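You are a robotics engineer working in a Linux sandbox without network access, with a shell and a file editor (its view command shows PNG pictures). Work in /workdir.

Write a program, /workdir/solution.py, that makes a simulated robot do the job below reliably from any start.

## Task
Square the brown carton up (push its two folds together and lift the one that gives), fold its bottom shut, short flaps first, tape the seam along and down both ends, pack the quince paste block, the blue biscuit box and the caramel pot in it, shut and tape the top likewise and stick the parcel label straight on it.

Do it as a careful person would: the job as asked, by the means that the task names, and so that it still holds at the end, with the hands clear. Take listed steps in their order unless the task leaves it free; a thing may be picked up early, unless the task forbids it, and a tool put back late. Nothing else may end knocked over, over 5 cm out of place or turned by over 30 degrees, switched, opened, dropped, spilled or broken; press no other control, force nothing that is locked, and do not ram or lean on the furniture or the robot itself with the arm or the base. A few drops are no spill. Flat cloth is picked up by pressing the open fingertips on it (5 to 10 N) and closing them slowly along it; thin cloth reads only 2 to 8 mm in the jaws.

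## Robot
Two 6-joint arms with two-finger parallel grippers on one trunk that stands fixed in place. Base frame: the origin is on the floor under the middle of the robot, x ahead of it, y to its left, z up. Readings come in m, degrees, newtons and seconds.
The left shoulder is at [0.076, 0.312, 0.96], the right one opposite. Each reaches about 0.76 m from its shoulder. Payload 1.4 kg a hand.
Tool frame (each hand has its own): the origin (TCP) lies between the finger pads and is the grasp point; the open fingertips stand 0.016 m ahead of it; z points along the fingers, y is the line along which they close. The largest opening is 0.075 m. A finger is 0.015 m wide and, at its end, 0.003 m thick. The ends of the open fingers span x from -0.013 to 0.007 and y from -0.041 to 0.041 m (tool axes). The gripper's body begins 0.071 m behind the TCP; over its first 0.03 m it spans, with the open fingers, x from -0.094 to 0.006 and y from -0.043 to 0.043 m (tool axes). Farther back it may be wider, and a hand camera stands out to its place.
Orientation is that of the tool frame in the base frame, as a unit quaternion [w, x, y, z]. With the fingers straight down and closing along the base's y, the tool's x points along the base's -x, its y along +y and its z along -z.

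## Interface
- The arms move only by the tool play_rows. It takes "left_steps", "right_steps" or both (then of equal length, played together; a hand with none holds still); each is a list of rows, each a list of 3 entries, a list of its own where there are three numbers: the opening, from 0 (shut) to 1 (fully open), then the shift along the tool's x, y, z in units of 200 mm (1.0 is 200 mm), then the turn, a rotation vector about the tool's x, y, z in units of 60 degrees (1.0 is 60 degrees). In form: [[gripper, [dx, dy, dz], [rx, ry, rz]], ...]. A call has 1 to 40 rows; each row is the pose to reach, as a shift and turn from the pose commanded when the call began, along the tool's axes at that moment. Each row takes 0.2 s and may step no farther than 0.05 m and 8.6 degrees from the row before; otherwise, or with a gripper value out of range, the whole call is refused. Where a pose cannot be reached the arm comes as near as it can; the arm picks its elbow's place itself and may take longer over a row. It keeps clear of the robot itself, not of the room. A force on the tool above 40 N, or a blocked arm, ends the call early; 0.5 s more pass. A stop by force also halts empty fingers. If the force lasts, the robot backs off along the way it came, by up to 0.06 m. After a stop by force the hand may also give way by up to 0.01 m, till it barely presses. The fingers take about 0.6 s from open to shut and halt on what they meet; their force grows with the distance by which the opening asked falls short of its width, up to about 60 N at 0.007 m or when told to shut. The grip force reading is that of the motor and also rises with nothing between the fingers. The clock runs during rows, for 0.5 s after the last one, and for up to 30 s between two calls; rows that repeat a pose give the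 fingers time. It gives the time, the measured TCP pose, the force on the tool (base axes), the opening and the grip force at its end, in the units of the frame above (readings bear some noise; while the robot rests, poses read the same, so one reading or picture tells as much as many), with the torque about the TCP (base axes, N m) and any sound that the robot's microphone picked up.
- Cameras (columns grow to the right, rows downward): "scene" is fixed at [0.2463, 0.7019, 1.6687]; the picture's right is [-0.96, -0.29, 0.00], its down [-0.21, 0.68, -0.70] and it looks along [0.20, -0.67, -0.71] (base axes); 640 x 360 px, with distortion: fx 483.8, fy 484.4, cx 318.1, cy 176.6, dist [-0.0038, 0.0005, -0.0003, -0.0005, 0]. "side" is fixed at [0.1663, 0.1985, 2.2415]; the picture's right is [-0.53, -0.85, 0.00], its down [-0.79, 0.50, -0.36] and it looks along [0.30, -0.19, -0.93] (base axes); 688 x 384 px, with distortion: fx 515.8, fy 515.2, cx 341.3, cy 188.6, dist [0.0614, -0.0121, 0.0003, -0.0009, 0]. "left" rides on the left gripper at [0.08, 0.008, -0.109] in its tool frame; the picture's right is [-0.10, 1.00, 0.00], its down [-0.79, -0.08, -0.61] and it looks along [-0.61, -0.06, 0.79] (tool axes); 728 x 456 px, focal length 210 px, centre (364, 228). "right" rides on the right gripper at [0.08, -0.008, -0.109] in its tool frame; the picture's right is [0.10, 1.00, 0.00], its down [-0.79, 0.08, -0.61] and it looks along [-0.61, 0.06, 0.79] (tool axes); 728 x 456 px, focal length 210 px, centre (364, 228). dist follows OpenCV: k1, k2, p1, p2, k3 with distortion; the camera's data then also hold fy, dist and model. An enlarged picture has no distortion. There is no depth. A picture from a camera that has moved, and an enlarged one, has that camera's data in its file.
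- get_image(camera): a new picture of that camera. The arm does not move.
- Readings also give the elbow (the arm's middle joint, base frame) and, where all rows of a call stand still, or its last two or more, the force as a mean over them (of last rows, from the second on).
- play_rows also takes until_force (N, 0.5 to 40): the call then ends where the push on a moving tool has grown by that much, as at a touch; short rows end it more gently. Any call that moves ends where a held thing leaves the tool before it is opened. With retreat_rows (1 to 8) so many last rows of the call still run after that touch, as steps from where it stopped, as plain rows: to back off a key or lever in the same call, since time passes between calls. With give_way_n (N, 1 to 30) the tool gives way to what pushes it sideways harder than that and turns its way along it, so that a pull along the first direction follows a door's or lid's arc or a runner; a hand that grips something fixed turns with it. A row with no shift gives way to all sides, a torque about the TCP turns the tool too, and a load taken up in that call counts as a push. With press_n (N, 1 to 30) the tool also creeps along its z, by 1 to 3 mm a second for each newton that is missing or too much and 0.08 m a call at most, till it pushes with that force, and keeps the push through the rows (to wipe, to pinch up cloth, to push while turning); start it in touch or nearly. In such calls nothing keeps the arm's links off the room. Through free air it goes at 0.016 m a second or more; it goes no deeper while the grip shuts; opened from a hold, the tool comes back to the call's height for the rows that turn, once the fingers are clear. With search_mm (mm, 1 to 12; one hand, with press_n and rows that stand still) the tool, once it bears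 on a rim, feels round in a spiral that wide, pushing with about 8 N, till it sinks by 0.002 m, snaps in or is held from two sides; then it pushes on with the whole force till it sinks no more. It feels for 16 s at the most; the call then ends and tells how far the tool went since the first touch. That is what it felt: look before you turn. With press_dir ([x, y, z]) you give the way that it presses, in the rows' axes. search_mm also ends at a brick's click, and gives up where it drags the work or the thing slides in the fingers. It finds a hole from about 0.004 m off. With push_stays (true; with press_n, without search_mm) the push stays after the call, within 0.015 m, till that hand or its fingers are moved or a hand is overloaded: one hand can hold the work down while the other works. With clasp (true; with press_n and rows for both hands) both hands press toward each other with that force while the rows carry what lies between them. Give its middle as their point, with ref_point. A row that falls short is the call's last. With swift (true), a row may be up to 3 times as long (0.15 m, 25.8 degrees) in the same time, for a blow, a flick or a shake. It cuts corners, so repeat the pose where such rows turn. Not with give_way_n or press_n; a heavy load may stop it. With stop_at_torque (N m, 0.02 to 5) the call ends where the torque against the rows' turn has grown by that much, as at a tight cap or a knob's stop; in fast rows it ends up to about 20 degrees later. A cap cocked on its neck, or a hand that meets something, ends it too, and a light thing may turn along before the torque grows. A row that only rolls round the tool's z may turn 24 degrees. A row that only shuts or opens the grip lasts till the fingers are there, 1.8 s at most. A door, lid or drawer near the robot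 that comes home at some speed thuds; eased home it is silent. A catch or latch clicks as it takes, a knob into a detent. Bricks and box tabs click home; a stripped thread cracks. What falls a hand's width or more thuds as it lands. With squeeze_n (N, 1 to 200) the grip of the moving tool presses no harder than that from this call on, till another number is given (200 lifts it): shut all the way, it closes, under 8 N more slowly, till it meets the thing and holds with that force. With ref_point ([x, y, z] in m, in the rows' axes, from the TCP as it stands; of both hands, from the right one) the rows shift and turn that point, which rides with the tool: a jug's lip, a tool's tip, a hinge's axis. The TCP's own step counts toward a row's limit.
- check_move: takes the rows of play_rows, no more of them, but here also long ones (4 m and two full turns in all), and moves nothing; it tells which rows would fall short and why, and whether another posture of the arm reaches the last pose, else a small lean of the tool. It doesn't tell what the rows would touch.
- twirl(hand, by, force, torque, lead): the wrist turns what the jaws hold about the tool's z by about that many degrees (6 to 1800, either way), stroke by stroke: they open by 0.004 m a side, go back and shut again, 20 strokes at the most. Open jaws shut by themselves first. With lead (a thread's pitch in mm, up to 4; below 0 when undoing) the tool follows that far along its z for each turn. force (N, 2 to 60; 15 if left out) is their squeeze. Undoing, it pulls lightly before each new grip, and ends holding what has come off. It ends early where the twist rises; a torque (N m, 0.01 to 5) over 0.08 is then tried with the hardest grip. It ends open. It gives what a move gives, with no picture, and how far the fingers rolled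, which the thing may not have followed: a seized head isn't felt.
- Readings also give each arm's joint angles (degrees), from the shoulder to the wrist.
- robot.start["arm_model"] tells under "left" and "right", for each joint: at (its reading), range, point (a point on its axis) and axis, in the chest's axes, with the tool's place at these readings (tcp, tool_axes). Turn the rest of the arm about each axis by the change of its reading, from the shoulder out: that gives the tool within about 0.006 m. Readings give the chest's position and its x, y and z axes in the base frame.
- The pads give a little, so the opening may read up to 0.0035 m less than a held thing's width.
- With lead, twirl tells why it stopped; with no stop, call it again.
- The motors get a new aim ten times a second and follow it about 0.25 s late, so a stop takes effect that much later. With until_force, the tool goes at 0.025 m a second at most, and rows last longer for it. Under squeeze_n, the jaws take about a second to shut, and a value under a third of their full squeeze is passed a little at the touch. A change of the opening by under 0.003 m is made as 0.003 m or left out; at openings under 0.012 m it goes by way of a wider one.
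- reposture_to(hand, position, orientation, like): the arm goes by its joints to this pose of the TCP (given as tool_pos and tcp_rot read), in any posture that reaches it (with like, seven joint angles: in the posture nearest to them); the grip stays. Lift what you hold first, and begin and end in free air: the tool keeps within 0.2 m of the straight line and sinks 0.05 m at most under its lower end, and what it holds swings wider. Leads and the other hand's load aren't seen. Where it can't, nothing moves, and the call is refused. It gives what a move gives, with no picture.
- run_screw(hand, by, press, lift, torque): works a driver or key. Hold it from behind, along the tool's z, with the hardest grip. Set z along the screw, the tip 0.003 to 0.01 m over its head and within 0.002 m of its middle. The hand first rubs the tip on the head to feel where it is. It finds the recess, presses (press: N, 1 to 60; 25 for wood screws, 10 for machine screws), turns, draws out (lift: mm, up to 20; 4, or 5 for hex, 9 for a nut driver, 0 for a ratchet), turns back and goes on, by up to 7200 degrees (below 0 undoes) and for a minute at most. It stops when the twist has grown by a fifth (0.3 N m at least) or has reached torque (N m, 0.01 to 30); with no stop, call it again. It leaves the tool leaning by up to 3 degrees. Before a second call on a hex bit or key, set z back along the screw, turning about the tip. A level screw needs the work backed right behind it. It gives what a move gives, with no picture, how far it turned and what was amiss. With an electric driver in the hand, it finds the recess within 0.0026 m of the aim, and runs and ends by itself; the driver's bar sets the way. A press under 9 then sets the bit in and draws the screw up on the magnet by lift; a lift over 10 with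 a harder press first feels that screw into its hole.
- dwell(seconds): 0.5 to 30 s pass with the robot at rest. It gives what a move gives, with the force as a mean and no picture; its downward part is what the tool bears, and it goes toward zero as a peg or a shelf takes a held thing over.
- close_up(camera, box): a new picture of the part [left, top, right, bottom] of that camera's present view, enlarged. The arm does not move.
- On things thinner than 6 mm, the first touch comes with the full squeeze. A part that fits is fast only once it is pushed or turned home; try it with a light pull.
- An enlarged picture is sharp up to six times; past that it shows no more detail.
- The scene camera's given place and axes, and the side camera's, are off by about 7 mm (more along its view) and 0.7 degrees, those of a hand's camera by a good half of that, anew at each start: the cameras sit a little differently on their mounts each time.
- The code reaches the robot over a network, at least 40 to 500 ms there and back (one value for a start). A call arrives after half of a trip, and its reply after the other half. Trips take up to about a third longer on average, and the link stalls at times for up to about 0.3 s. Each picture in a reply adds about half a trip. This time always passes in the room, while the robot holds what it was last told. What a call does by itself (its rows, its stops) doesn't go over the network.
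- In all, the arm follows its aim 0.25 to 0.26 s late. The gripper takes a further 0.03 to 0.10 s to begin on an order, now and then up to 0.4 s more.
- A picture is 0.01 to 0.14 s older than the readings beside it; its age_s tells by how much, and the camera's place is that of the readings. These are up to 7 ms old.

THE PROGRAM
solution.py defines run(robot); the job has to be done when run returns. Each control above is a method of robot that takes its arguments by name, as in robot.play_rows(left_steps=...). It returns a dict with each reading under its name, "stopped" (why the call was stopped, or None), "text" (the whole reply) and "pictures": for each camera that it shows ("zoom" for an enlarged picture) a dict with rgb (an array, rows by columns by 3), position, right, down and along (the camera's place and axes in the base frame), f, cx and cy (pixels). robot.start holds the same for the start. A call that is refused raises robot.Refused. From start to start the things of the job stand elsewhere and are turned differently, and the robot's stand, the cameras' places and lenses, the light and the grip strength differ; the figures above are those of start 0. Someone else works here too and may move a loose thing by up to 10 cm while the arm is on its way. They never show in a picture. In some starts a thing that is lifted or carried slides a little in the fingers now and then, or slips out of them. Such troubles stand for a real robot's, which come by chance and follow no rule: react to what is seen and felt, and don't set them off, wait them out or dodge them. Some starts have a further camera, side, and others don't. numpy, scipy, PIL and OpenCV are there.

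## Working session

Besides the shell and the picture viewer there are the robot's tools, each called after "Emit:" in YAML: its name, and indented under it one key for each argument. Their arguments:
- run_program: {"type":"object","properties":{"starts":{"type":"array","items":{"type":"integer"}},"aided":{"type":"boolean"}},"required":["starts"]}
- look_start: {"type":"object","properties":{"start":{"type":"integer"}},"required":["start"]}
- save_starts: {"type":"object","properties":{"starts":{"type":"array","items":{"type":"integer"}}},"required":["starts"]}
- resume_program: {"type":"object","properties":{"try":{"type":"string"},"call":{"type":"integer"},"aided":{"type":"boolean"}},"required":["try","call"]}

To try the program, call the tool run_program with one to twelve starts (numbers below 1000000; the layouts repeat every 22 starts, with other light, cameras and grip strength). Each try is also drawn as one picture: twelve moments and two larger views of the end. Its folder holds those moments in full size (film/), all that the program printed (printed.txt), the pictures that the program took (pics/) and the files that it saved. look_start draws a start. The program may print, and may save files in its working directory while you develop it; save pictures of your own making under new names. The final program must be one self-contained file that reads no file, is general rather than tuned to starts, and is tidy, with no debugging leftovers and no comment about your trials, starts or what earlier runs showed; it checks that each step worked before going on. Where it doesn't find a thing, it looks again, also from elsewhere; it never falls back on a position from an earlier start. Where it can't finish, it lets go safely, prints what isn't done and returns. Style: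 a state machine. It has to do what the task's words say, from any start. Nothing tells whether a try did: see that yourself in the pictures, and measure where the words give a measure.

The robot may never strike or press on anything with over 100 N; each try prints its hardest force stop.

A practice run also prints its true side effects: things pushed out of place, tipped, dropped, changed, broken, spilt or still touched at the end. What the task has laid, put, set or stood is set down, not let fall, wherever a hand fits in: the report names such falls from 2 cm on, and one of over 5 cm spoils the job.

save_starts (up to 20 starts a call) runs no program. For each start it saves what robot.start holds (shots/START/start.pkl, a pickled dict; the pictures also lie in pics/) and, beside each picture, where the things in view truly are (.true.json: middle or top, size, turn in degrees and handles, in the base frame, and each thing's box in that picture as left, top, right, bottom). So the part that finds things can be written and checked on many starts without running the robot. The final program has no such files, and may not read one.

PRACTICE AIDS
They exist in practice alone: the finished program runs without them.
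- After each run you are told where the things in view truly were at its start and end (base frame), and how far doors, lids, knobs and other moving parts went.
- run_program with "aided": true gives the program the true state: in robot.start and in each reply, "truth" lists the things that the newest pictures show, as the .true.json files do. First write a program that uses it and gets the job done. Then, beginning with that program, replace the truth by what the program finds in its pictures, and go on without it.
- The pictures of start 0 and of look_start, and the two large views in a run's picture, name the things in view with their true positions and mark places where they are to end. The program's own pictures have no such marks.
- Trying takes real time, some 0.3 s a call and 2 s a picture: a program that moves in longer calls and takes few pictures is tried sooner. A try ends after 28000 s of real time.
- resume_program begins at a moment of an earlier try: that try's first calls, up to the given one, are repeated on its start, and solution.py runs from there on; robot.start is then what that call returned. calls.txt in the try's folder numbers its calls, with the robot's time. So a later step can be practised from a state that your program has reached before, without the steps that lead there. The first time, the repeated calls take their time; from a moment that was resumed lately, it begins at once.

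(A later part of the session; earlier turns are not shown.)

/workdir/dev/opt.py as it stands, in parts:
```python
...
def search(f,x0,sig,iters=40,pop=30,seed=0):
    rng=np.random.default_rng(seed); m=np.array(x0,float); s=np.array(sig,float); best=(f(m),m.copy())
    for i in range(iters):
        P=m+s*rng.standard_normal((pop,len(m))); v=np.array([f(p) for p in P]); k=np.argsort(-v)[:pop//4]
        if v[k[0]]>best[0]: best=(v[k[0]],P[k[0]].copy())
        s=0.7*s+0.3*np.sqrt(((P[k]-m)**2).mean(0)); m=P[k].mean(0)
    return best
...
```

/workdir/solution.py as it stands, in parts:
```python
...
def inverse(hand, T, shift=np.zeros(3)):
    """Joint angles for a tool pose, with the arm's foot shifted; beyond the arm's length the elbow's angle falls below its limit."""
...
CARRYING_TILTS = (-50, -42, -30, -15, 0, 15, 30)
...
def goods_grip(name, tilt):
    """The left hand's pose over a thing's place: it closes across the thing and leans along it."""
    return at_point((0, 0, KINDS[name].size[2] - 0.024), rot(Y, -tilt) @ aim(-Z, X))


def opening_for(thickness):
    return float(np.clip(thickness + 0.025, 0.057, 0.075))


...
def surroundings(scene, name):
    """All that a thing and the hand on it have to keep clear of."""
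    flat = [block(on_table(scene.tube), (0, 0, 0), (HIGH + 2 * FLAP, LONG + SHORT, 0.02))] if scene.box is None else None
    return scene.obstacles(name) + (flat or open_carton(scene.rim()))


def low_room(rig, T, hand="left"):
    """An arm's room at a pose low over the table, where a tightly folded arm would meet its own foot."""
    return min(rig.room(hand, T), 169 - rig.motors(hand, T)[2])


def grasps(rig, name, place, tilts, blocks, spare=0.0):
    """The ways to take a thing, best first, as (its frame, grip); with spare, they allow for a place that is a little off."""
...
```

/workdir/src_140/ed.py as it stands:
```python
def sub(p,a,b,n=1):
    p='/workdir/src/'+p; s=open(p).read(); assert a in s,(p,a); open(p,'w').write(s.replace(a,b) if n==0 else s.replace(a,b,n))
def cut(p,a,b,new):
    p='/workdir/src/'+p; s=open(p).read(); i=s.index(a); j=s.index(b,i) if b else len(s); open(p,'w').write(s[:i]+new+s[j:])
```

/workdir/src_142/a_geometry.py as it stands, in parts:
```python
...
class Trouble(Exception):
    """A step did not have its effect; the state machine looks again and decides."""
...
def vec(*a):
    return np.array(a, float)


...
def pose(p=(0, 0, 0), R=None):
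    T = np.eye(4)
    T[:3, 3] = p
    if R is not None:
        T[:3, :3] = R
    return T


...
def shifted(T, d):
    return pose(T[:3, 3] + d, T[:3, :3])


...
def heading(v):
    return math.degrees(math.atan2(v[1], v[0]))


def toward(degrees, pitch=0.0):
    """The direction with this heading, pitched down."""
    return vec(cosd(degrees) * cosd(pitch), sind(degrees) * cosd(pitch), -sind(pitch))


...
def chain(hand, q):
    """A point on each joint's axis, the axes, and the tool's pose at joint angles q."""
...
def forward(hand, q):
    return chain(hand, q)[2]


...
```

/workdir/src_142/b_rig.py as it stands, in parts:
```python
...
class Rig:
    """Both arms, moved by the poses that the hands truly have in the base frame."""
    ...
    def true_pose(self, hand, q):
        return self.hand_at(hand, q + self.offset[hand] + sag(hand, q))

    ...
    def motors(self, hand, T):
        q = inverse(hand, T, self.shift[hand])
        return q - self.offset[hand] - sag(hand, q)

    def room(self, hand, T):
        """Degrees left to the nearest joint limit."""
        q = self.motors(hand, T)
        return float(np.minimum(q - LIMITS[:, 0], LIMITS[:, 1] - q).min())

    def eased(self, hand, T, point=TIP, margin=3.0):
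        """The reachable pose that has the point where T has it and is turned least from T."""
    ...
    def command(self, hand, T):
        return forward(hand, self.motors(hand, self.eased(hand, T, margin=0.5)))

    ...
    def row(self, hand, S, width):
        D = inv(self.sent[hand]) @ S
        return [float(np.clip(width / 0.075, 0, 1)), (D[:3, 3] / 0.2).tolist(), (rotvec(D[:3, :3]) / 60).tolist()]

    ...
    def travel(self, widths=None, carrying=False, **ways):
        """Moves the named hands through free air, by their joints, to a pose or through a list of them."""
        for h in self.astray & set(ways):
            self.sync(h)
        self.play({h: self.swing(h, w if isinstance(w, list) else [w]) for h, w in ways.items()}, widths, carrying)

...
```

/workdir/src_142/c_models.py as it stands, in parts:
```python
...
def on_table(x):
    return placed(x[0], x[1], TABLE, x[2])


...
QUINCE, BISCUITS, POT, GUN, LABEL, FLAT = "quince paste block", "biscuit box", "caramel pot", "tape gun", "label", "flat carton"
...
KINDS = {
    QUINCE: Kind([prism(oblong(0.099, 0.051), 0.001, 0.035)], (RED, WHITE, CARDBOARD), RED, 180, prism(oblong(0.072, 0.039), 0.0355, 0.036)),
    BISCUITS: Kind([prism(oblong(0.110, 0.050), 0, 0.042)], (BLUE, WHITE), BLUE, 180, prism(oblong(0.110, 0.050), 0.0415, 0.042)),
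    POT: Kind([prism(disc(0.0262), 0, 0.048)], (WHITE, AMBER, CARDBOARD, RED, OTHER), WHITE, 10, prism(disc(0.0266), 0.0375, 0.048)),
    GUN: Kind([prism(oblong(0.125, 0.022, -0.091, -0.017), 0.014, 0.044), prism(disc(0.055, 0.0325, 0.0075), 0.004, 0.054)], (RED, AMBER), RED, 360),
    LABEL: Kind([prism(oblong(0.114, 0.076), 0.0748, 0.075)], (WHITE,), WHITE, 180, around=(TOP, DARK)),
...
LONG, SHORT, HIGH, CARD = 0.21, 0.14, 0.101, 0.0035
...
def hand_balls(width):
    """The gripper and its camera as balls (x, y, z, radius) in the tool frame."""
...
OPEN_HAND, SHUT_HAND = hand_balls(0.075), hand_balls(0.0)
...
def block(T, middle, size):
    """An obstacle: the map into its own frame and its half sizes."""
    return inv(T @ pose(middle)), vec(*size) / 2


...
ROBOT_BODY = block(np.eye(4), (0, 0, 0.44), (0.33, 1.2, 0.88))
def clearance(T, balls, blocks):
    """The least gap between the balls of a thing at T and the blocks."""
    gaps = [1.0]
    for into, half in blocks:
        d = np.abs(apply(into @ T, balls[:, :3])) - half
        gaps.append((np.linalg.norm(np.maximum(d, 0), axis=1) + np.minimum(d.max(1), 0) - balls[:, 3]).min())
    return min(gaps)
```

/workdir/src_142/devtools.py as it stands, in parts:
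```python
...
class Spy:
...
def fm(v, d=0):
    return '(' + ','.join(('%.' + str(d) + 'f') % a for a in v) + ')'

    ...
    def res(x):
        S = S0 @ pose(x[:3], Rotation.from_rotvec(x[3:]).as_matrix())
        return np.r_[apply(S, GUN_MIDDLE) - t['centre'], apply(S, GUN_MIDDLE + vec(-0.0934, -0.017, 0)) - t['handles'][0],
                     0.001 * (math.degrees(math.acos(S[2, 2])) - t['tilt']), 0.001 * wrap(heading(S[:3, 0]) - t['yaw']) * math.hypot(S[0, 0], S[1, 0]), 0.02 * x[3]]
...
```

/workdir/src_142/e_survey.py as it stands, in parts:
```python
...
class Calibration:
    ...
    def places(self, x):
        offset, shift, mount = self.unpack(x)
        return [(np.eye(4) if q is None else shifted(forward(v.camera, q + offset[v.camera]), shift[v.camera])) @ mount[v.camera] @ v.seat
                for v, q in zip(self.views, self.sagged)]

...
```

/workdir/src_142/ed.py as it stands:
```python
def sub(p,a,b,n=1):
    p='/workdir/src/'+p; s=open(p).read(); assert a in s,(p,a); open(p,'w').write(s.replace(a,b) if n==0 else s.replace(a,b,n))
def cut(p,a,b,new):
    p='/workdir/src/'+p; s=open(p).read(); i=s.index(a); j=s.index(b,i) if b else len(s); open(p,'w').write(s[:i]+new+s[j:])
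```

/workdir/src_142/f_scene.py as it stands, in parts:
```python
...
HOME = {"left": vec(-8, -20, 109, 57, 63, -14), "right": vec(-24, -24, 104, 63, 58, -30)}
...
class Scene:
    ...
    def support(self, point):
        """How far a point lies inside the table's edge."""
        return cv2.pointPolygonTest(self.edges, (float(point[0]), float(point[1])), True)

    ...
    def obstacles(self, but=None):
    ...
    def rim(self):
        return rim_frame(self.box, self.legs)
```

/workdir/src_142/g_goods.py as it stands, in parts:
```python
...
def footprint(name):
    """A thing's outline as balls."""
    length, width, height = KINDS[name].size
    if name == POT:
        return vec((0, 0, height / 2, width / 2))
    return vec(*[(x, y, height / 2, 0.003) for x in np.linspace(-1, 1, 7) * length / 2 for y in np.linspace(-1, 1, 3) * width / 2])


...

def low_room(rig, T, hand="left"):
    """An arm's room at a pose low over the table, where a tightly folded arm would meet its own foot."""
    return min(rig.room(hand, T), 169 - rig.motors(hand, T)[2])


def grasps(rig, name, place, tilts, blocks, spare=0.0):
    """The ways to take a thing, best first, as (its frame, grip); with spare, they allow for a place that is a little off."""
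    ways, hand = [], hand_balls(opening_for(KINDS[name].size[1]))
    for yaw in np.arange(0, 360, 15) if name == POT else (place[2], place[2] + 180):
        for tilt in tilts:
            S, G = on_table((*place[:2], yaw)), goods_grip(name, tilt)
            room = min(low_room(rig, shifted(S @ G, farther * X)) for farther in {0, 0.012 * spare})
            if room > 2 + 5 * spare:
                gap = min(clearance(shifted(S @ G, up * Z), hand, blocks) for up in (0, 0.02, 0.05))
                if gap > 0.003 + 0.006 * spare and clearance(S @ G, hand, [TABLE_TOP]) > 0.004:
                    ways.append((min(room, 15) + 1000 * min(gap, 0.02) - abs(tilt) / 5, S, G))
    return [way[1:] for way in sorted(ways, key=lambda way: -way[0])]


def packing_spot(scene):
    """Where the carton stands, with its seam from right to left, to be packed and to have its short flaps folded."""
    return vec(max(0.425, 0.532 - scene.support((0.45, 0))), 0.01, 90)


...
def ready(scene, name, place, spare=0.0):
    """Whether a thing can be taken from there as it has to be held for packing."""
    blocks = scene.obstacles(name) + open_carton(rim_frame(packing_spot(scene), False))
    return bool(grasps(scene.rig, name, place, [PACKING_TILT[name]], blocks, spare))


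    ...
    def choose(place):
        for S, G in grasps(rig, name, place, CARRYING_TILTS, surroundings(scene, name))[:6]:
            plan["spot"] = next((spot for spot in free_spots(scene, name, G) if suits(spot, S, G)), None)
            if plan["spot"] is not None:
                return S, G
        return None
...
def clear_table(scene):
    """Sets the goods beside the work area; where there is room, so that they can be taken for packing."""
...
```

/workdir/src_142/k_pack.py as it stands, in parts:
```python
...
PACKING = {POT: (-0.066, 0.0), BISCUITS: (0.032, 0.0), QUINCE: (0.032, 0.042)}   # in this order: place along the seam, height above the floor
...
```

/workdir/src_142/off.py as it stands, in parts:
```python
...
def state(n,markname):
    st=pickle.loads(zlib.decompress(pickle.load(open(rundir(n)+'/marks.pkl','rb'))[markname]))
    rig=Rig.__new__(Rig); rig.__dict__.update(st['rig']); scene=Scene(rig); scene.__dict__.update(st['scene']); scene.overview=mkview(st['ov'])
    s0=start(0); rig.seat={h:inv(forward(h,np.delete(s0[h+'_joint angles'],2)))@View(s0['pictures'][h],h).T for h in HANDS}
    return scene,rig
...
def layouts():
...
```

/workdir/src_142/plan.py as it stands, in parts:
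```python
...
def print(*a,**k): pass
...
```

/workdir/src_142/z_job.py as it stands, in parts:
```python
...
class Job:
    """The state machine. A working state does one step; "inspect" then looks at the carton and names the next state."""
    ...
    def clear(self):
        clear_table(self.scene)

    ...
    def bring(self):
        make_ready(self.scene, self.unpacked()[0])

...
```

```bash
cd /workdir/src; sed -n 150,175p a_geometry.py; sed -n 146,165p c_models.py; cat > /tmp/a.py <<'E'
exec(open('/workdir/src/off.py').read())
scene,rig=state('143:188','pack374')
name=QUINCE; scene.places[name]=vec(0.302,0.198,179)
print(scene.places.keys(), scene.support((0.302,0.198)), rig.shift)
blocks=surroundings(scene,name); hand=hand_balls(opening_for(KINDS[name].size[1]))
ways=grasps(rig,name,scene.places[name],CARRYING_TILTS,blocks)
print([(round(heading(S[:3,0])),fm((S@G)[:3,2],2)) for S,G in ways])
for yaw in (179,359):
  for tilt in CARRYING_TILTS:
    S,G=on_table((0.302,0.198,yaw)),goods_grip(name,tilt)
    out=[]
    for up in (0,0.045,0.11):
        T=rig.eased('left',shifted(S@G,up*Z)); q=rig.motors('left',T); P=chain('left',q)[0]
        out.append('e%.0f j%s w%s b%.0f/%.0f'%(q[2],fm(1000*P[3]),fm(1000*P[4]),1000*clearance(pose(P[3]),vec((0,0,0,0.041)),[ROBOT_BODY]),1000*clearance(T,hand,[ROBOT_BODY])))
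    print(yaw,tilt,'room %.0f gap %.0f'%(low_room(rig,S@G),1000*min(clearance(shifted(S @ G, up * Z), hand, blocks) for up in (0, 0.02, 0.05))),*out,sep=' | ')
E
python3 /tmp/a.py; grep -h "out of reach\|falls short\|own " /workdir/runs/*/log.txt /workdir/runs/*/printed.txt | cut -c1-330 | sed 's/[0-9.]\+/N/g' | sort | uniq -c | sort -rn | head -12
```

```text
    R = R @ spin((0, 0, s * (q[4] - 90))) @ spin((-s * q[5], 0, 0)) @ TOOL_AT_ZERO
    points = np.array([arm_base(hand), shoulder, elbow, joint, wrist, wrist])
    axes = np.array([-s * Z, across, across, across, swing, -s * R[:, 2]])
    return points, axes, pose(wrist - R @ WRIST_IN_TOOL, R)


def forward(hand, q):
    return chain(hand, q)[2]


def levers(hand, q, point):
    """How a point of the tool moves for a radian of each joint; one row a joint."""
    points, axes, T = chain(hand, q)
    return np.cross(axes, apply(T, point) - points)


def inverse(hand, T, shift=np.zeros(3)):
    """Joint angles for a tool pose, with the arm's foot shifted; beyond the arm's length the elbow's angle falls below its limit."""
    s = side_of(hand)
    w = apply(T, WRIST_IN_TOOL) - arm_base(hand) - shift
    yaw = heading(w)
    M = spin((0, 0, -yaw)) @ T[:3, :3] @ TOOL_AT_ZERO.T
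    pitch = math.atan2(-M[2, 0], M[0, 0])
    swing = math.asin(max(-1.0, min(1.0, M[1, 0])))
    roll = math.atan2(-M[1, 2], M[1, 1])
    r = math.hypot(w[0], w[1]) - 0.02 - WRIST_LINK * math.cos(pitch)
CARTON_BALLS = vec(*[(x, y, z, 0.004) for x in np.linspace(-LONG / 2, LONG / 2, 13) for y in np.linspace(-SHORT / 2, SHORT / 2, 9)
                     for z in (-0.028, -0.098) if abs(x) == LONG / 2 or abs(y) == SHORT / 2])


def block(T, middle, size):
    """An obstacle: the map into its own frame and its half sizes."""
    return inv(T @ pose(middle)), vec(*size) / 2


TABLE_TOP = block(np.eye(4), (0, 0, TABLE - 0.1), (3, 3, 0.2))
ROBOT_BODY = block(np.eye(4), (0, 0, 0.44), (0.33, 1.2, 0.88))


def clearance(T, balls, blocks):
    """The least gap between the balls of a thing at T and the blocks."""
    gaps = [1.0]
    for into, half in blocks:
        d = np.abs(apply(into @ T, balls[:, :3])) - half
        gaps.append((np.linalg.norm(np.maximum(d, 0), axis=1) + np.minimum(d.max(1), 0) - balls[:, 3]).min())
    return min(gaps)
dict_keys(['label', 'tape gun', 'quince paste block']) 0.04999998211860657 {'left': array([ 0.0075, -0.0002,  0.0087]), 'right': array([ 0.0058, -0.0011,  0.0059])}
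[(179, '(0.50,-0.01,-0.87)')]
179 | -50 | room -4 gap 50 | e172 j(151,226,950) w(190,194,896) b29/-28 | e172 j(148,230,993) w(188,198,941) b72/-28 | e164 j(146,232,1059) w(187,199,1007) b138/-15
179 | -42 | room 1 gap 39 | e168 j(172,224,966) w(210,199,908) b45/-24 | e166 j(172,224,1012) w(210,199,954) b92/-24 | e157 j(171,225,1079) w(209,199,1021) b158/6
179 | -30 | room 11 gap 17 | e158 j(215,216,989) w(246,199,924) b79/-12 | e155 j(215,216,1035) w(246,199,969) b121/-12 | e146 j(214,216,1100) w(245,199,1035) b185/35
179 | -15 | room 26 gap -9 | e143 j(277,206,1003) w(295,199,931) b125/11 | e140 j(276,207,1048) w(294,199,977) b161/16 | e132 j(276,207,1114) w(293,199,1043) b218/71
179 | 0 | room 41 gap -18 | e128 j(342,199,1000) w(343,199,926) b173/41 | e125 j(341,199,1046) w(343,199,972) b201/55 | e118 j(340,200,1111) w(342,199,1037) b249/106
179 | 15 | room 45 gap -10 | e111 j(405,194,981) w(389,199,909) b219/78 | e109 j(404,194,1026) w(388,199,954) b240/94 | e104 j(404,194,1092) w(387,199,1020) b278/131
179 | 30 | room 27 gap -10 | e93 j(462,189,945) w(428,199,880) b263/117 | e93 j(461,189,991) w(427,199,926) b275/131 | e90 j(460,190,1056) w(427,199,991) b303/132
359 | -50 | room -55 gap -10 | e102 j(402,114,968) w(366,134,906) b212/95 | e101 j(402,114,1013) w(366,134,951) b231/97 | e97 j(401,115,1079) w(365,134,1017) b268/107
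359 | -42 | room -53 gap -10 | e110 j(374,113,978) w(344,131,913) b189/81 | e108 j(373,113,1023) w(344,131,958) b212/83 | e103 j(373,113,1089) w(343,131,1023) b253/102
359 | -30 | room -49 gap -7 | e120 j(331,114,987) w(310,128,917) b156/63 | e118 j(331,114,1032) w(310,129,963) b184/64 | e112 j(330,115,1098) w(309,129,1028) b232/90
359 | -15 | room -44 gap 16 | e132 j(279,121,988) w(268,130,916) b116/40 | e130 j(279,121,1034) w(268,130,961) b150/42 | e124 j(278,121,1099) w(267,130,1027) b206/71
359 | 0 | room -39 gap 21 | e143 j(231,132,979) w(229,134,905) b78/18 | e141 j(231,132,1025) w(229,134,951) b118/18 | e135 j(230,132,1091) w(228,135,1017) b180/48
359 | 15 | room -33 gap 22 | e153 j(189,145,961) w(193,141,887) b44/-5 | e151 j(189,145,1007) w(193,141,933) b88/2 | e145 j(189,146,1073) w(192,141,999) b154/28
359 | 30 | room -27 gap 43 | e160 j(154,160,935) w(162,149,862) b14/-39 | e160 j(154,160,981) w(162,149,908) b60/-10 | e155 j(154,161,1047) w(162,149,974) b126/2
     95    down (-N,-N,N)
     91    down (-N,-N,-N)
     43    down (-N,N,-N)
     26    down (-N,N,N)
     24    [call N play_rows] right hand out of reach, approached as far as the arm can: row N (row N: joint N at its end (N is at the shoulder); short by N m and N degrees)
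     14    down (N,-N,-N)
     14    [N play_rows] right hand out of reach, approached as far as the arm can: row N (row N: the arm would meet the robot's body; short by N m and N degrees)
     12 clear: the quince paste block is out of reach
     12    down (N,N,-N)
     10    [N play_rows] right hand out of reach, approached as far as the arm can: row N (row N: the arm would meet the other arm; short by N m and N degrees)
      7    [N play_rows] left hand out of reach, approached as far as the arm can: row N (row N: the arm would meet the other arm; short by N m and N degrees)
      6    [call N play_rows] right hand out of reach, approached as far as the arm can: row N (row N: the arm would meet the other arm; short by N m and N degrees) | the left forearm leant on something, up to N N
```

```bash
cd /workdir/src; cat mk.py; cat > x11.py <<'E'
def run(robot):
    rig=Rig(robot); out=[]
    rig.travel(left=rig.true_pose('left',HOME['left']),right=rig.true_pose('right',HOME['right']))
    for y in (0.1,0.2,0.3,0.42):
        for yaw in (120,150,180,210,240,270,0):
            for tilt in (-42,-30,-15,0,15):
                G=goods_grip(QUINCE,tilt); xs=[x for x in np.arange(0.42,0.22,-0.006) if rig.room('left',on_table((x,y,yaw))@G)>1]
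                if len(xs)<3: continue
                Ts=[shifted(on_table((xs[0],y,yaw))@G,0.0*Z)]+[on_table((x,y,yaw))@G for x in xs]
                Ss=[rig.command('left',T) for T in Ts]
                if min(clearance(S,OPEN_HAND,[ROBOT_BODY]) for S in Ss)>0.03 and rig.motors('left',Ts[-1])[2]<160: continue
                r=robot.check_move(left_steps=[rig.row('left',S,0.075) for S in Ss])
                out.append((y,yaw,tilt,Ss,r['text']))
    pickle.dump(out,open('cm.pkl','wb'))
    print(len(out)); print(out[5][4][:600])
E
python3 mk.py x11.py
```

```text
import zlib, sys, pickle, base64, glob, os, io
exp=sys.argv[1]; res=''
if len(sys.argv)>2:
    a=sys.argv[2].split(':'); run=glob.glob(f'/workdir/runs/{int(a[0]):03d}_'+('start'+a[1] if len(a)>1 else '*'))[0]
    m=pickle.load(open(run+'/marks.pkl','rb'))[sys.argv[3]]
    res=base64.b64encode(m).decode()
    class U(pickle.Unpickler):
        def find_class(s,mod,name):
            try: return super().find_class(mod,name)
            except Exception: return type(name,(),{})
    print('try',os.path.basename(run),'call',U(io.BytesIO(zlib.decompress(m))).load()['n'])
os.chdir('/workdir/src')
s=''.join(open(p).read() for p in sorted(glob.glob('?_*.py')))
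if exp!='final': s+=open('devtools.py').read()+f'\nRESUME={res!r}\n'+open(exp).read()+'STOP_AT=%r;TRACE=%r\n'%(os.environ.get('STOP','').split(','),os.environ.get('TRACE','').split(','))
else:
    import re
    s=re.sub(r"(?m)^ *(print\('.*|print\(\)|self\.share = .*)\n",'',s)
compile(s,'solution.py','exec')
open('/workdir/solution.py','w').write(s)
```

Emit:
run_program:
  starts: [188]
  aided: true

```text
start 188: the program ran to its end; ended at 39 s after 114 calls; force stops 0; side effects: none; picture: runs/144_start188/film.png
truly, at the start (base frame, m): brown carton middle [0.411, -0.28, 0.742], turned -92.0 degrees; quince paste block middle [0.375, -0.099, 0.758], turned 145.0 degrees; brown carton inside top [0.367, -0.279, 0.813], turned -92.0 degrees; blue biscuit box middle [0.512, -0.082, 0.761], turned -44.0 degrees; caramel pot middle [0.483, 0.109, 0.764], turned -102.0 degrees; parcel label middle [0.651, -0.144, 0.815], turned -88.0 degrees; brown carton left bottom flap middle [0.33, -0.242, 0.748], turned to 0.0 degrees (shut 90.0, open 0.0); brown carton front bottom flap middle [0.325, -0.277, 0.742], turned to 0.0 degrees (shut 90.0, open 0.0); brown carton back bottom flap middle [0.32, -0.417, 0.751], turned to 0.0 degrees (shut 90.0, open 0.0); brown carton left wall middle [0.413, -0.245, 0.748], turned to 2.0 degrees (shut 90.0, open 0.0); brown carton right bottom flap middle [0.322, -0.452, 0.744], turned to -0.0 degrees (shut 90.0, open 0.0); brown carton back wall middle [0.406, -0.42, 0.751], turned to 178.0 degrees (shut 90.0, open 0.0); brown carton right wall middle [0.405, -0.455, 0.744], turned to 2.0 degrees (shut 90.0, open 0.0); brown carton left top flap middle [0.495, -0.248, 0.748], turned to 0.0 degrees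 (shut 90.0, open 0.0); brown carton front top flap middle [0.498, -0.283, 0.742], turned to 0.0 degrees (shut 90.0, open 0.0); brown carton back top flap middle [0.492, -0.423, 0.751], turned to 0.0 degrees (shut 90.0, open 0.0)
truly, at the end (base frame, m): brown carton middle [0.411, -0.28, 0.742], turned -92.0 degrees; quince paste block middle [0.375, -0.099, 0.758], turned 145.0 degrees; brown carton inside top [0.367, -0.279, 0.813], turned -92.0 degrees; blue biscuit box middle [0.512, -0.082, 0.761], turned -44.0 degrees; caramel pot middle [0.483, 0.109, 0.764], turned -102.0 degrees; parcel label middle [0.651, -0.144, 0.815], turned -88.0 degrees; brown carton back bottom flap middle [0.32, -0.417, 0.751], turned to 0.0 degrees (shut 90.0, open 0.0); brown carton front bottom flap middle [0.325, -0.277, 0.742], turned to 0.0 degrees (shut 90.0, open 0.0); brown carton left bottom flap middle [0.33, -0.242, 0.748], turned to 0.0 degrees (shut 90.0, open 0.0); brown carton back wall middle [0.406, -0.42, 0.751], turned to 178.0 degrees (shut 90.0, open 0.0); brown carton right bottom flap middle [0.322, -0.452, 0.744], turned to -0.0 degrees (shut 90.0, open 0.0); brown carton left wall middle [0.413, -0.245, 0.748], turned to 2.0 degrees (shut 90.0, open 0.0); brown carton right wall middle [0.405, -0.455, 0.744], turned to 2.0 degrees (shut 90.0, open 0.0); brown carton back top flap middle [0.492, -0.423, 0.751], turned to 0.0 degrees (shut 90.0, open 0.0); brown carton left top flap middle [0.495, -0.248, 0.748], turned to 0.0 degrees (shut 90.0, open 0.0); brown carton front top flap middle [0.498, -0.283, 0.742], turned to 0.0 degrees (shut 90.0, open 0.0)
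truly, parts that move: brown carton left bottom flap turns from 90 (shut) to 0 (open) degrees: 0 at the start, 0 to 0 on the way, 0 at the end; brown carton front bottom flap turns from 90 (shut) to 0 (open) degrees: 0 at the start, 0 to 0 on the way, 0 at the end; brown carton back bottom flap turns from 90 (shut) to 0 (open) degrees: 0 at the start, 0 to 0 on the way, 0 at the end; brown carton left wall turns from 90 (shut) to 0 (open) degrees: 2 at the start, 2 to 2 on the way, 2 at the end; brown carton right bottom flap turns from 90 (shut) to 0 (open) degrees: -0 at the start, -0 to -0 on the way, -0 at the end; brown carton back wall turns from 90 (shut) to 0 (open) degrees: 178 at the start, 178 to 178 on the way, 178 at the end; brown carton right wall turns from 90 (shut) to 0 (open) degrees: 2 at the start, 2 to 2 on the way, 2 at the end; brown carton left top flap turns from 90 (shut) to 0 (open) degrees: 0 at the start, 0 to 0 on the way, 0 at the end
111
left hand would fall short: row 22, 23, 24, 25, 26, 27, 28, 29, 30, 31, 32, 33, 34, 35 (row 22: the arm would meet the robot's body; short by 0.008 m and 0.0 degrees; no clear posture reaches the last pose from here)
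```

```bash
cd /workdir/src; cp /workdir/solution_142.py /workdir/solution.py; cat > /tmp/a.py <<'E'
exec(open('/workdir/src/off.py').read())
out=pickle.load(open('/workdir/runs/144_start188/cm.pkl','rb'))
def cl(S):
    q=inverse('left',S); g=[clearance(S,OPEN_HAND[i:i+1],[ROBOT_BODY]) for i in range(len(OPEN_HAND))]
    return '%4.0f ball%d e%.0f'%(1000*min(g),np.argmin(g)-len(g),q[2])
ok=[]
for y,yaw,tilt,Ss,text in out:
    m=re.search(r'fall short: row (\d+).*?\(row \d+: ([^;]*)',text)
    if m:
        i=int(m.group(1))-1
        print(y,yaw,tilt,'x%.0f'%(1000*Ss[i][0,3]),'row',i,cl(Ss[i]),'| before',cl(Ss[i-1]) if i else '',m.group(2)[18:])
    else: ok.append((min(clearance(S,OPEN_HAND,[ROBOT_BODY]) for S in Ss),y,yaw,tilt,cl(Ss[-1])))
for o in sorted(ok)[:12]: print('ok',o[1:])
E
python3 /tmp/a.py
```

```text
0.1 120 -42 x237 row 31  -12 ball-1 e168 | before   -6 ball-1 e167  the robot's body
0.1 120 -30 x232 row 32  -12 ball-1 e157 | before   -6 ball-1 e156  the robot's body
0.1 120 -15 x221 row 34  -13 ball-1 e143 | before   -7 ball-1 e142  the robot's body
0.1 150 -42 x293 row 21   -5 ball-1 e158 | before    1 ball-1 e157  the robot's body
0.1 150 -30 x289 row 22   -1 ball-1 e148 | before    5 ball-1 e147  the robot's body
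0.1 150 -15 x268 row 26   -6 ball-1 e135 | before    1 ball-1 e134  the robot's body
0.1 180 -42 x315 row 17   -0 ball-1 e146 | before    6 ball-1 e145  the robot's body
0.1 180 -30 x312 row 18    5 ball-1 e138 | before   11 ball-1 e137  the robot's body
0.1 180 -15 x286 row 23   -2 ball-1 e131 | before    4 ball-1 e130  the robot's body
0.1 210 -42 x304 row 19    7 ball-1 e129 | before   13 ball-1 e129  the robot's body
0.1 210 -30 x295 row 21    5 ball-1 e130 | before   11 ball-1 e129  the robot's body
0.1 210 -15 x274 row 25    0 ball-1 e130 | before    6 ball-1 e129  the robot's body
0.1 240 -15 x239 row 31    4 ball-1 e133 | before   11 ball-1 e132  the robot's body
0.1 0 15 x243 row 0  -39 ball-20 e149 | before   the robot's body
0.2 120 -30 x232 row 32  -12 ball-1 e168 | before   -6 ball-1 e167  the robot's body
0.2 120 -15 x221 row 34  -13 ball-1 e158 | before   -7 ball-1 e157  the robot's body
0.2 150 -42 x293 row 21   -4 ball-1 e171 | before    2 ball-1 e169  the robot's body
0.2 150 -30 x290 row 22   -1 ball-1 e160 | before    6 ball-1 e159  the robot's body
0.2 150 -15 x268 row 26   -5 ball-1 e149 | before    1 ball-1 e148  the robot's body
0.2 180 -42 x316 row 17    0 ball-1 e163 | before    6 ball-1 e162  the robot's body
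0.2 180 -30 x306 row 19   -0 ball-1 e155 | before    6 ball-1 e154  the robot's body
0.2 180 -15 x286 row 23   -2 ball-1 e145 | before    4 ball-1 e144  the robot's body
0.2 210 -42 x305 row 19    7 ball-1 e151 | before   13 ball-1 e151  the robot's body
0.2 210 -30 x295 row 21    5 ball-1 e149 | before   11 ball-1 e148  the robot's body
0.2 210 -15 x274 row 25    1 ball-1 e146 | before    7 ball-1 e144  the robot's body
0.2 240 -42 x254 row 28    5 ball-1 e139 | before   11 ball-1 e138  the robot's body
0.2 240 -30 x249 row 29    5 ball-1 e145 | before   11 ball-1 e144  the robot's body
0.2 240 -15 x239 row 31    5 ball-1 e150 | before   11 ball-1 e149  the robot's body
0.2 270 0 x223 row 34    1 ball-29 e158 | before    7 ball-29 e157  the robot's body
0.2 270 15 x223 row 34    1 ball-29 e161 | before    7 ball-29 e160  the robot's body
0.3 120 -42 x236 row 31  -13 ball-1 e163 | before   -6 ball-1 e162  the robot's body
0.3 120 -30 x232 row 32  -12 ball-1 e164 | before   -6 ball-1 e163  the robot's body
0.3 120 -15 x221 row 34  -13 ball-1 e162 | before   -7 ball-1 e161  the robot's body
0.3 150 -42 x293 row 21   -5 ball-1 e169 | before    2 ball-1 e168  the robot's body
0.3 150 -30 x289 row 22   -1 ball-1 e161 | before    5 ball-1 e160  the robot's body
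0.3 150 -15 x268 row 26   -5 ball-1 e154 | before    1 ball-1 e152  the robot's body
0.3 180 -42 x316 row 17    0 ball-1 e170 | before    6 ball-1 e169  the robot's body
0.3 180 -30 x307 row 19   -0 ball-1 e161 | before    6 ball-1 e160  the robot's body
0.3 180 -15 x286 row 23   -2 ball-1 e150 | before    4 ball-1 e149  the robot's body
0.3 210 -42 x305 row 19    8 ball-1 e167 | before   14 ball-1 e165  the robot's body
0.3 210 -30 x295 row 21    5 ball-1 e160 | before   12 ball-1 e159  the robot's body
0.3 210 -15 x274 row 25    1 ball-1 e152 | before    7 ball-1 e151  the robot's body
0.3 240 -42 x254 row 28    6 ball-1 e160 | before   12 ball-1 e159  the robot's body
0.3 240 -30 x250 row 29    6 ball-1 e161 | before   12 ball-1 e159  the robot's body
0.3 240 -15 x239 row 31    5 ball-1 e158 | before   11 ball-1 e157  the robot's body
0.3 270 -30 x223 row 34    0 ball-21 e156 | before    6 ball-21 e154  the robot's body
0.3 270 -15 x223 row 34    1 ball-21 e160 | before    7 ball-21 e158  the robot's body
0.3 270 0 x223 row 34    1 ball-29 e159 | before    7 ball-29 e158  the robot's body
0.3 270 15 x223 row 34    0 ball-29 e154 | before    6 ball-29 e153  the robot's body
0.42 120 -30 x231 row 32  -13 ball-1 e143 | before   -7 ball-1 e143  the robot's body
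0.42 120 -15 x221 row 34  -13 ball-1 e150 | before   -7 ball-1 e149  the robot's body
0.42 150 -42 x232 row 31  -66 ball-1 e154 | before  -60 ball-1 e154  the robot's body
0.42 150 -30 x222 row 33  -67 ball-1 e156 | before  -61 ball-1 e155  the robot's body
0.42 180 -42 x316 row 17    0 ball-1 e160 | before    6 ball-1 e159  the robot's body
0.42 180 -30 x306 row 19   -0 ball-1 e152 | before    6 ball-1 e151  the robot's body
0.42 180 -15 x286 row 23   -2 ball-1 e143 | before    4 ball-1 e142  the robot's body
0.42 210 -42 x305 row 19    8 ball-1 e167 | before   14 ball-1 e165  the robot's body
0.42 210 -30 x296 row 21    5 ball-1 e157 | before   12 ball-1 e156  the robot's body
0.42 210 -15 x274 row 25    1 ball-1 e146 | before    7 ball-1 e145  the robot's body
0.42 240 -42 x255 row 28    6 ball-1 e171 | before   12 ball-1 e170  the robot's body
0.42 240 -30 x250 row 29    6 ball-1 e163 | before   12 ball-1 e162  the robot's body
0.42 240 -15 x240 row 31    5 ball-1 e153 | before   11 ball-1 e151  the robot's body
0.42 270 -42 x223 row 34    1 ball-21 e163 | before    7 ball-21 e162  the robot's body
0.42 270 -30 x224 row 34    1 ball-21 e161 | before    7 ball-21 e160  the robot's body
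0.42 270 -15 x223 row 34    1 ball-21 e154 | before    7 ball-21 e153  the robot's body
0.42 270 0 x223 row 34    1 ball-21 e144 | before    7 ball-21 e143  the robot's body
ok (0.42, 150, -15, ' -42 ball-1 e153')
ok (0.3, 180, 0, ' -18 ball-1 e150')
ok (0.3, 150, 0, ' -18 ball-1 e151')
ok (0.3, 210, 0, ' -18 ball-1 e151')
ok (0.2, 150, 0, ' -17 ball-1 e143')
ok (0.2, 180, 0, ' -17 ball-1 e145')
ok (0.42, 210, 0, ' -17 ball-1 e141')
ok (0.42, 180, 0, ' -17 ball-1 e142')
ok (0.2, 210, 0, ' -17 ball-1 e148')
ok (0.42, 150, 0, ' -17 ball-1 e146')
ok (0.1, 150, 0, ' -17 ball-1 e127')
ok (0.1, 180, 0, ' -17 ball-1 e130')
```

```bash
cd /workdir/src; grep -n "low_room" *.py; cat > /tmp/e.py <<'E'
from ed import *
cut('g_goods.py','def low_room(','\n\ndef grasps(','''def low_room(rig, T, hand="left"):
    """An arm's room at a pose low over the table, where a tightly folded arm would meet its own foot, and the camera the robot's body."""
    q = rig.motors(hand, T)
    return min(rig.room(hand, T), 169 - q[2], 1000 * clearance(forward(hand, q), OPEN_HAND, [ROBOT_BODY]) - 8)
''')
E
PYTHONPATH=. python3 /tmp/e.py; cat > mc.py <<'E'
exec(open('/workdir/src/off.py').read())
from multiprocessing import Pool
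import builtins
log=[]
def print(*a,**k): pass
def take_goods(scene,name,choose): return choose(scene.places[name])
def set_down(scene,name,E,G,lift):
    scene.places[name]=vec(*E[:2,3],heading(E[:3,0])); log.append('%s%s'%(name[0],fm(scene.places[name]*(1000,1000,1))))
def shift_open_carton(scene,spot): scene.box[:3]=spot; log.append('SHIFT')
def displace(scene,name,rng):
    for _ in range(100):
        p=scene.places[name]+rng.uniform(0.04,0.1)*toward(rng.uniform(0,360))
        bl=scene.obstacles(name)+([block(scene.rim(),(0,0,-0.05),(LONG,SHORT,HIGH))] if scene.box is not None else surroundings(scene,name))
        if scene.support(p)>0.035 and clearance(on_table(p),footprint(name),bl)>0.008: scene.places[name]=p; break
    log.append('>>%s%s'%(name[0],fm(scene.places[name]*(1000,1000,1))))
def one(a):
    k,a=a; res=[]
    scene,rig=state(*a); rig.move=lambda *a,**k:None; scene.seek=scene.find_carton=lambda *a:None; scene.approach=lambda n,*a:log.append('draw '+n[0])
    rng=np.random.default_rng(k); first=dict(scene.places); job=Job.__new__(Job); job.scene=scene; job.rig=rig
    if MODE=='pack': clear_table(scene); first=dict(scene.places)
    for i in range(N):
        log.clear(); scene.places=dict(first); scene.box=None; who=list(PACKING)[i%3]; job.done=[]; job.tries=collections.Counter()
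        try:
            if MODE=='clear': displace(scene,who,rng); clear_table(scene)
            scene.legs=False
            for n in PACKING:
                scene.box=vec(*packing_spot(scene),90,0,0,0,0)
                if MODE=='pack' and n==who: displace(scene,n,rng)
                for _ in range(6):
                    scene.box=vec(*packing_spot(scene),90,0,0,0,0)
                    if ready(scene,n,scene.places[n]): break
                    log.append('|'); job.bring()
                else: raise Trouble('NOT READY '+n)
                scene.places.pop(n); job.done.append(n)
            res.append((1,k,' '.join(log)))
        except Trouble as e: res.append((0,k,' '.join(log)[:150]+' TROUBLE '+str(e)))
    return res
MODE,N=sys.argv[1],int(sys.argv[2])
with Pool(8) as p: R=sum(p.map(one,list(layouts().items()),1),[])
builtins.print(sum(r[0] for r in R),len(R),'shifts',sum('SHIFT' in r[2] for r in R),'draws',sum('draw' in r[2] for r in R))
for r in R:
    if not r[0]: builtins.print(*r[1:])
E
nproc; time OMP_NUM_THREADS=1 timeout 560 python3 mc.py pack 24
```

```text
g_goods.py:38:def low_room(rig, T, hand="left"):
g_goods.py:49:            room = min(low_room(rig, shifted(S @ G, farther * X)) for farther in {0, 0.012 * spare})
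g_goods.py:104:                and low_room(scene.rig, S @ G) > 4 and clearance(S @ G, OPEN_HAND, blocks) > 0.008):
g_goods.py:198:               and clearance(shifted(T @ G, 0.015 * Z), OPEN_HAND, blocks) > 0.005 and low_room(rig, T @ G) > 0 for T in way[1:]):
j_z_gun.py:109:                if low_room(rig, E @ G, "right") > 1 and clearance(E @ G, OPEN_HAND, blocks) > 0.003:
2
497 528 shifts 0 draws 20
1 >>c(470,173,-0) | q(450,335,-180) | q(450,335,180) | q(450,335,180) | q(450,335,180) | q(450,335,180) | q(450,335,180) TROUBLE NOT READY caramel pot
2 >>b(399,213,180) | q(720,260,-180) | q(720,260,-180) | q(720,260,-180) | q(720,260,-180) | q(720,260,-180) | q(720,260,-180) TROUBLE NOT READY biscuit box
2 >>b(406,196,180) | q(720,260,-180) | q(720,260,-180) | q(720,260,-180) | q(720,260,-180) | q(720,260,-180) | q(720,260,-180) TROUBLE NOT READY biscuit box
2 >>b(380,212,180) | q(720,260,-180) | q(720,260,-180) | q(720,260,-180) | q(720,260,-180) | q(720,260,-180) | q(720,260,-180) TROUBLE NOT READY biscuit box
2 >>b(397,201,180) | q(720,260,-180) | q(720,260,-180) | q(720,260,-180) | q(720,260,-180) | q(720,260,-180) | q(720,260,-180) TROUBLE NOT READY biscuit box
4 >>b(489,183,180) | q(540,335,180) | q(610,335,180) | q(680,335,180) | q(720,335,180) | q(720,335,180) | q(720,335,180) TROUBLE NOT READY biscuit box
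4 >>b(459,179,180) | q(540,335,180) | q(610,335,180) | q(680,335,180) | q(720,335,180) | q(720,335,180) | q(720,335,180) TROUBLE NOT READY biscuit box
7 >>q(447,192,180) | TROUBLE the quince paste block can't be taken where it is
8 >>q(469,189,-150) | TROUBLE the quince paste block can't be taken where it is
8 >>q(449,196,-150) | TROUBLE the quince paste block can't be taken where it is
10 >>b(570,308,-180) | draw b | TROUBLE the biscuit box can't be taken where it is
10 >>q(485,210,180) | TROUBLE the quince paste block can't be taken where it is
10 >>q(493,194,180) | TROUBLE the quince paste block can't be taken where it is
11 >>b(574,314,180) | draw b | TROUBLE the biscuit box can't be taken where it is
11 >>q(445,218,180) | TROUBLE the quince paste block can't be taken where it is
11 >>b(566,308,180) | draw b | TROUBLE the biscuit box can't be taken where it is
11 >>q(506,182,180) | draw q | TROUBLE the quince paste block can't be taken where it is
11 >>b(494,310,180) | TROUBLE the biscuit box can't be taken where it is
12 >>b(489,187,-180) | q(590,260,-90) | q(590,260,-90) | q(590,260,-90) | q(590,260,-90) | q(590,260,-90) | q(590,260,-90) TROUBLE NOT READY biscuit box
12 >>b(500,195,-180) | draw b | q(540,260,-180) | q(540,260,180) | q(540,260,180) | q(540,260,180) | q(540,260,180) TROUBLE NOT READY biscuit box
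12 >>b(434,212,-180) | q(550,260,150) | q(610,260,-180) | q(610,260,180) | q(610,260,180) | q(610,260,180) | q(610,260,180) TROUBLE NOT READY biscuit box
12 >>b(417,166,-180) | q(540,260,-180) | q(540,260,180) | q(540,260,180) | q(540,260,180) | q(540,260,180) | q(540,260,180) TROUBLE NOT READY biscuit box
12 >>b(404,198,-180) | q(540,260,-180) | q(540,260,180) | q(540,260,180) | q(540,260,180) | q(540,260,180) | q(540,260,180) TROUBLE NOT READY biscuit box
12 >>b(409,205,-180) | q(540,260,-180) | q(540,260,180) | q(540,260,180) | q(540,260,180) | q(540,260,180) | q(540,260,180) TROUBLE NOT READY biscuit box
16 >>q(558,164,180) | draw q | TROUBLE the quince paste block can't be taken where it is
16 >>q(482,209,180) | TROUBLE the quince paste block can't be taken where it is
16 >>q(492,191,180) | TROUBLE the quince paste block can't be taken where it is
17 >>b(480,218,180) | q(540,335,180) | q(540,335,180) | q(540,335,180) | q(540,335,180) | q(540,335,180) | q(540,335,180) TROUBLE NOT READY biscuit box
17 >>b(487,193,180) | q(540,335,180) | q(540,335,180) | q(540,335,180) | q(540,335,180) | q(540,335,180) | q(540,335,180) TROUBLE NOT READY biscuit box
17 >>b(492,210,180) | q(540,335,180) | q(540,335,180) | q(540,335,180) | q(540,335,180) | q(540,335,180) | q(540,335,180) TROUBLE NOT READY biscuit box
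21 >>q(453,192,-180) | TROUBLE the quince paste block can't be taken where it is
real	3m1.126s
user	5m48.506s
sys	0m0.188s
```

```bash
cd /workdir/src; sed -n '/^def carry_by_flap/,/^def [a-z_]*(/p' i_flaps.py j_tape.py; sed -n '/^def arrive/,/^def [a-z_]*(/p' i_flaps.py; sed -n 90,135p j_z_gun.py
```

```text
def carry_by_flap(scene, spot, G):
    """Slides and turns the carton to a spot with the grip G on the upright long flap on its left, and keeps hold of that."""
    rig, W, goal = scene.rig, scene.rim(), rim_frame(spot, scene.legs)
    before = rig.eased("right", W @ G @ pose(-0.075 * Z))
    rig.travel({"right": 0.04}, right=[rig.eased("right", shifted(before, 0.05 * Z)), before])
    scene.confirm_carton(["right"])
    rig.move("right", W @ G, step=0.015)
    rig.settle(right=W @ G)
    rig.jaws(40, right=0)
    if rig.opening("right") < 0.001:
        raise Trouble("the flap is not in the jaws")
    rig.move("right", *[T @ G for T in slide_way(scene, spot)], step=0.02, turn=6, carrying=True)
    rig.settle(right=goal @ G)
    scene.box = vec(*spot, *scene.box[3:])


def fold_second_long_flap(scene):
def arrive(scene, widths, **poses):
    """Brings the hands down to their poses, making sure on the way that the carton is still in its place."""
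    rig = scene.rig
    rig.travel(widths, **{h: [rig.eased(h, shifted(T, up * Z)) for up in (0.1, 0.06)] for h, T in poses.items()})
    scene.confirm_carton(list(poses))
    poses = {h: rig.eased(h, T) for h, T in poses.items()}
    rig.go(poses, step=0.015)
    rig.settle(**poses)


def bend_outward(scene, flaps, most, forces):
    return None


def round_gun(scene):
    """All that the gun and the hand on it have to keep clear of; the carton's long flaps may stand up like a roof."""
    W, roof = scene.rim(), FLAP * abs(cosd(min(scene.box[[4, 6]])))
    carton = [block(W, (0, 0, -0.1), (LONG + 0.008, SHORT + 0.008, 0.21)), block(W, (0, 0, 0), (LONG, 0.08, 2 * roof))]
    return scene.obstacles(GUN) + carton + [ROBOT_BODY]


def plan_return(scene, S):
    """How one grip brings the gun nearest to lying as it belongs: the grip, its thickness, the hand's way and the gun's last frame."""
    rig, home, things = scene.rig, scene.gun_home, round_gun(scene)
    blocks, inward = things + [TABLE_TOP], toward(heading(arm_base("right") - home))
    grips = handle_grips(rig, S, things)
    for roll, turn, nearer in itertools.product((0, 35, -35, 90, -90), sorted(range(-160, 181, 20), key=abs), (0, 0.07, 0.14)):
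        E = resting(home + nearer * inward + turn * Z, roll)
        if scene.support(E[:2, 3]) > 0.1 and clearance(E, GUN_CORNERS, things) > 0.01:
            for G, thickness in grips:
                if low_room(rig, E @ G, "right") > 1 and clearance(E @ G, OPEN_HAND, blocks) > 0.003:
                    way = gun_way(rig, S, E, G, blocks)
                    if way:
                        print('   return', roll, turn, nearer, fm((S @ G)[:3, 2], 2), 'lift%.0f' % (1000 * (way[0] - S @ G)[2, 3]))
                        return G, thickness, way, E
    return None


def shift_gun(scene, S, G, thickness, way, E):
    """Takes the gun that lies at S and leaves it at E."""
    rig = scene.rig

    def backed(F, up=0.0):
        return rig.eased("right", shifted(rig.eased("right", F @ G) @ pose(-0.05 * Z), up * Z))
    rig.travel({"right": thickness + 0.026}, right=[backed(S, up) for up in (0.2, 0.12, 0.04)])
    seen, share = fit_gun(scene.views(S[:3, 3], 0.24, ["right"]), S)
    print('   gun', show_gun(rig, seen), '%.2f' % share)
    if share < 0.5 or norm(((seen - S) @ G)[:3, 3]) > 0.025:
        raise Trouble("the gun has moved")
    P = rig.eased("right", seen @ G)
    rig.move("right", backed(seen), step=0.015)
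    rig.settle(right=backed(seen))
    rig.move("right", P, step=0.008)
    rig.settle(within=0.003, right=P)
    rig.jaws(200, right=0)
    if not 0.016 < rig.opening("right") < 0.036:
        raise Trouble("the gun is not in the jaws")
```

```bash
cd /workdir/src; time OMP_NUM_THREADS=1 timeout 570 python3 mc.py clear 9
```

```text
192 198 shifts 0 draws 36
9 >>c(566,81,-0) c(620,260,60) q(430,260,-150) | draw b | TROUBLE the biscuit box can't be taken where it is
9 >>q(663,-80,-22) c(430,260,180) draw q draw q draw q TROUBLE the quince paste block is out of reach
14 >>c(676,-137,0) b(530,335,180) q(390,335,-180) TROUBLE the caramel pot is out of reach
14 >>c(625,-190,0) b(530,335,180) q(390,335,-180) draw c draw c draw c TROUBLE the caramel pot is out of reach
15 >>q(723,68,43) b(530,335,180) TROUBLE the quince paste block is out of reach
15 >>q(723,70,43) b(530,335,180) TROUBLE the quince paste block is out of reach
real	5m23.588s
user	10m37.213s
sys	0m0.277s
```

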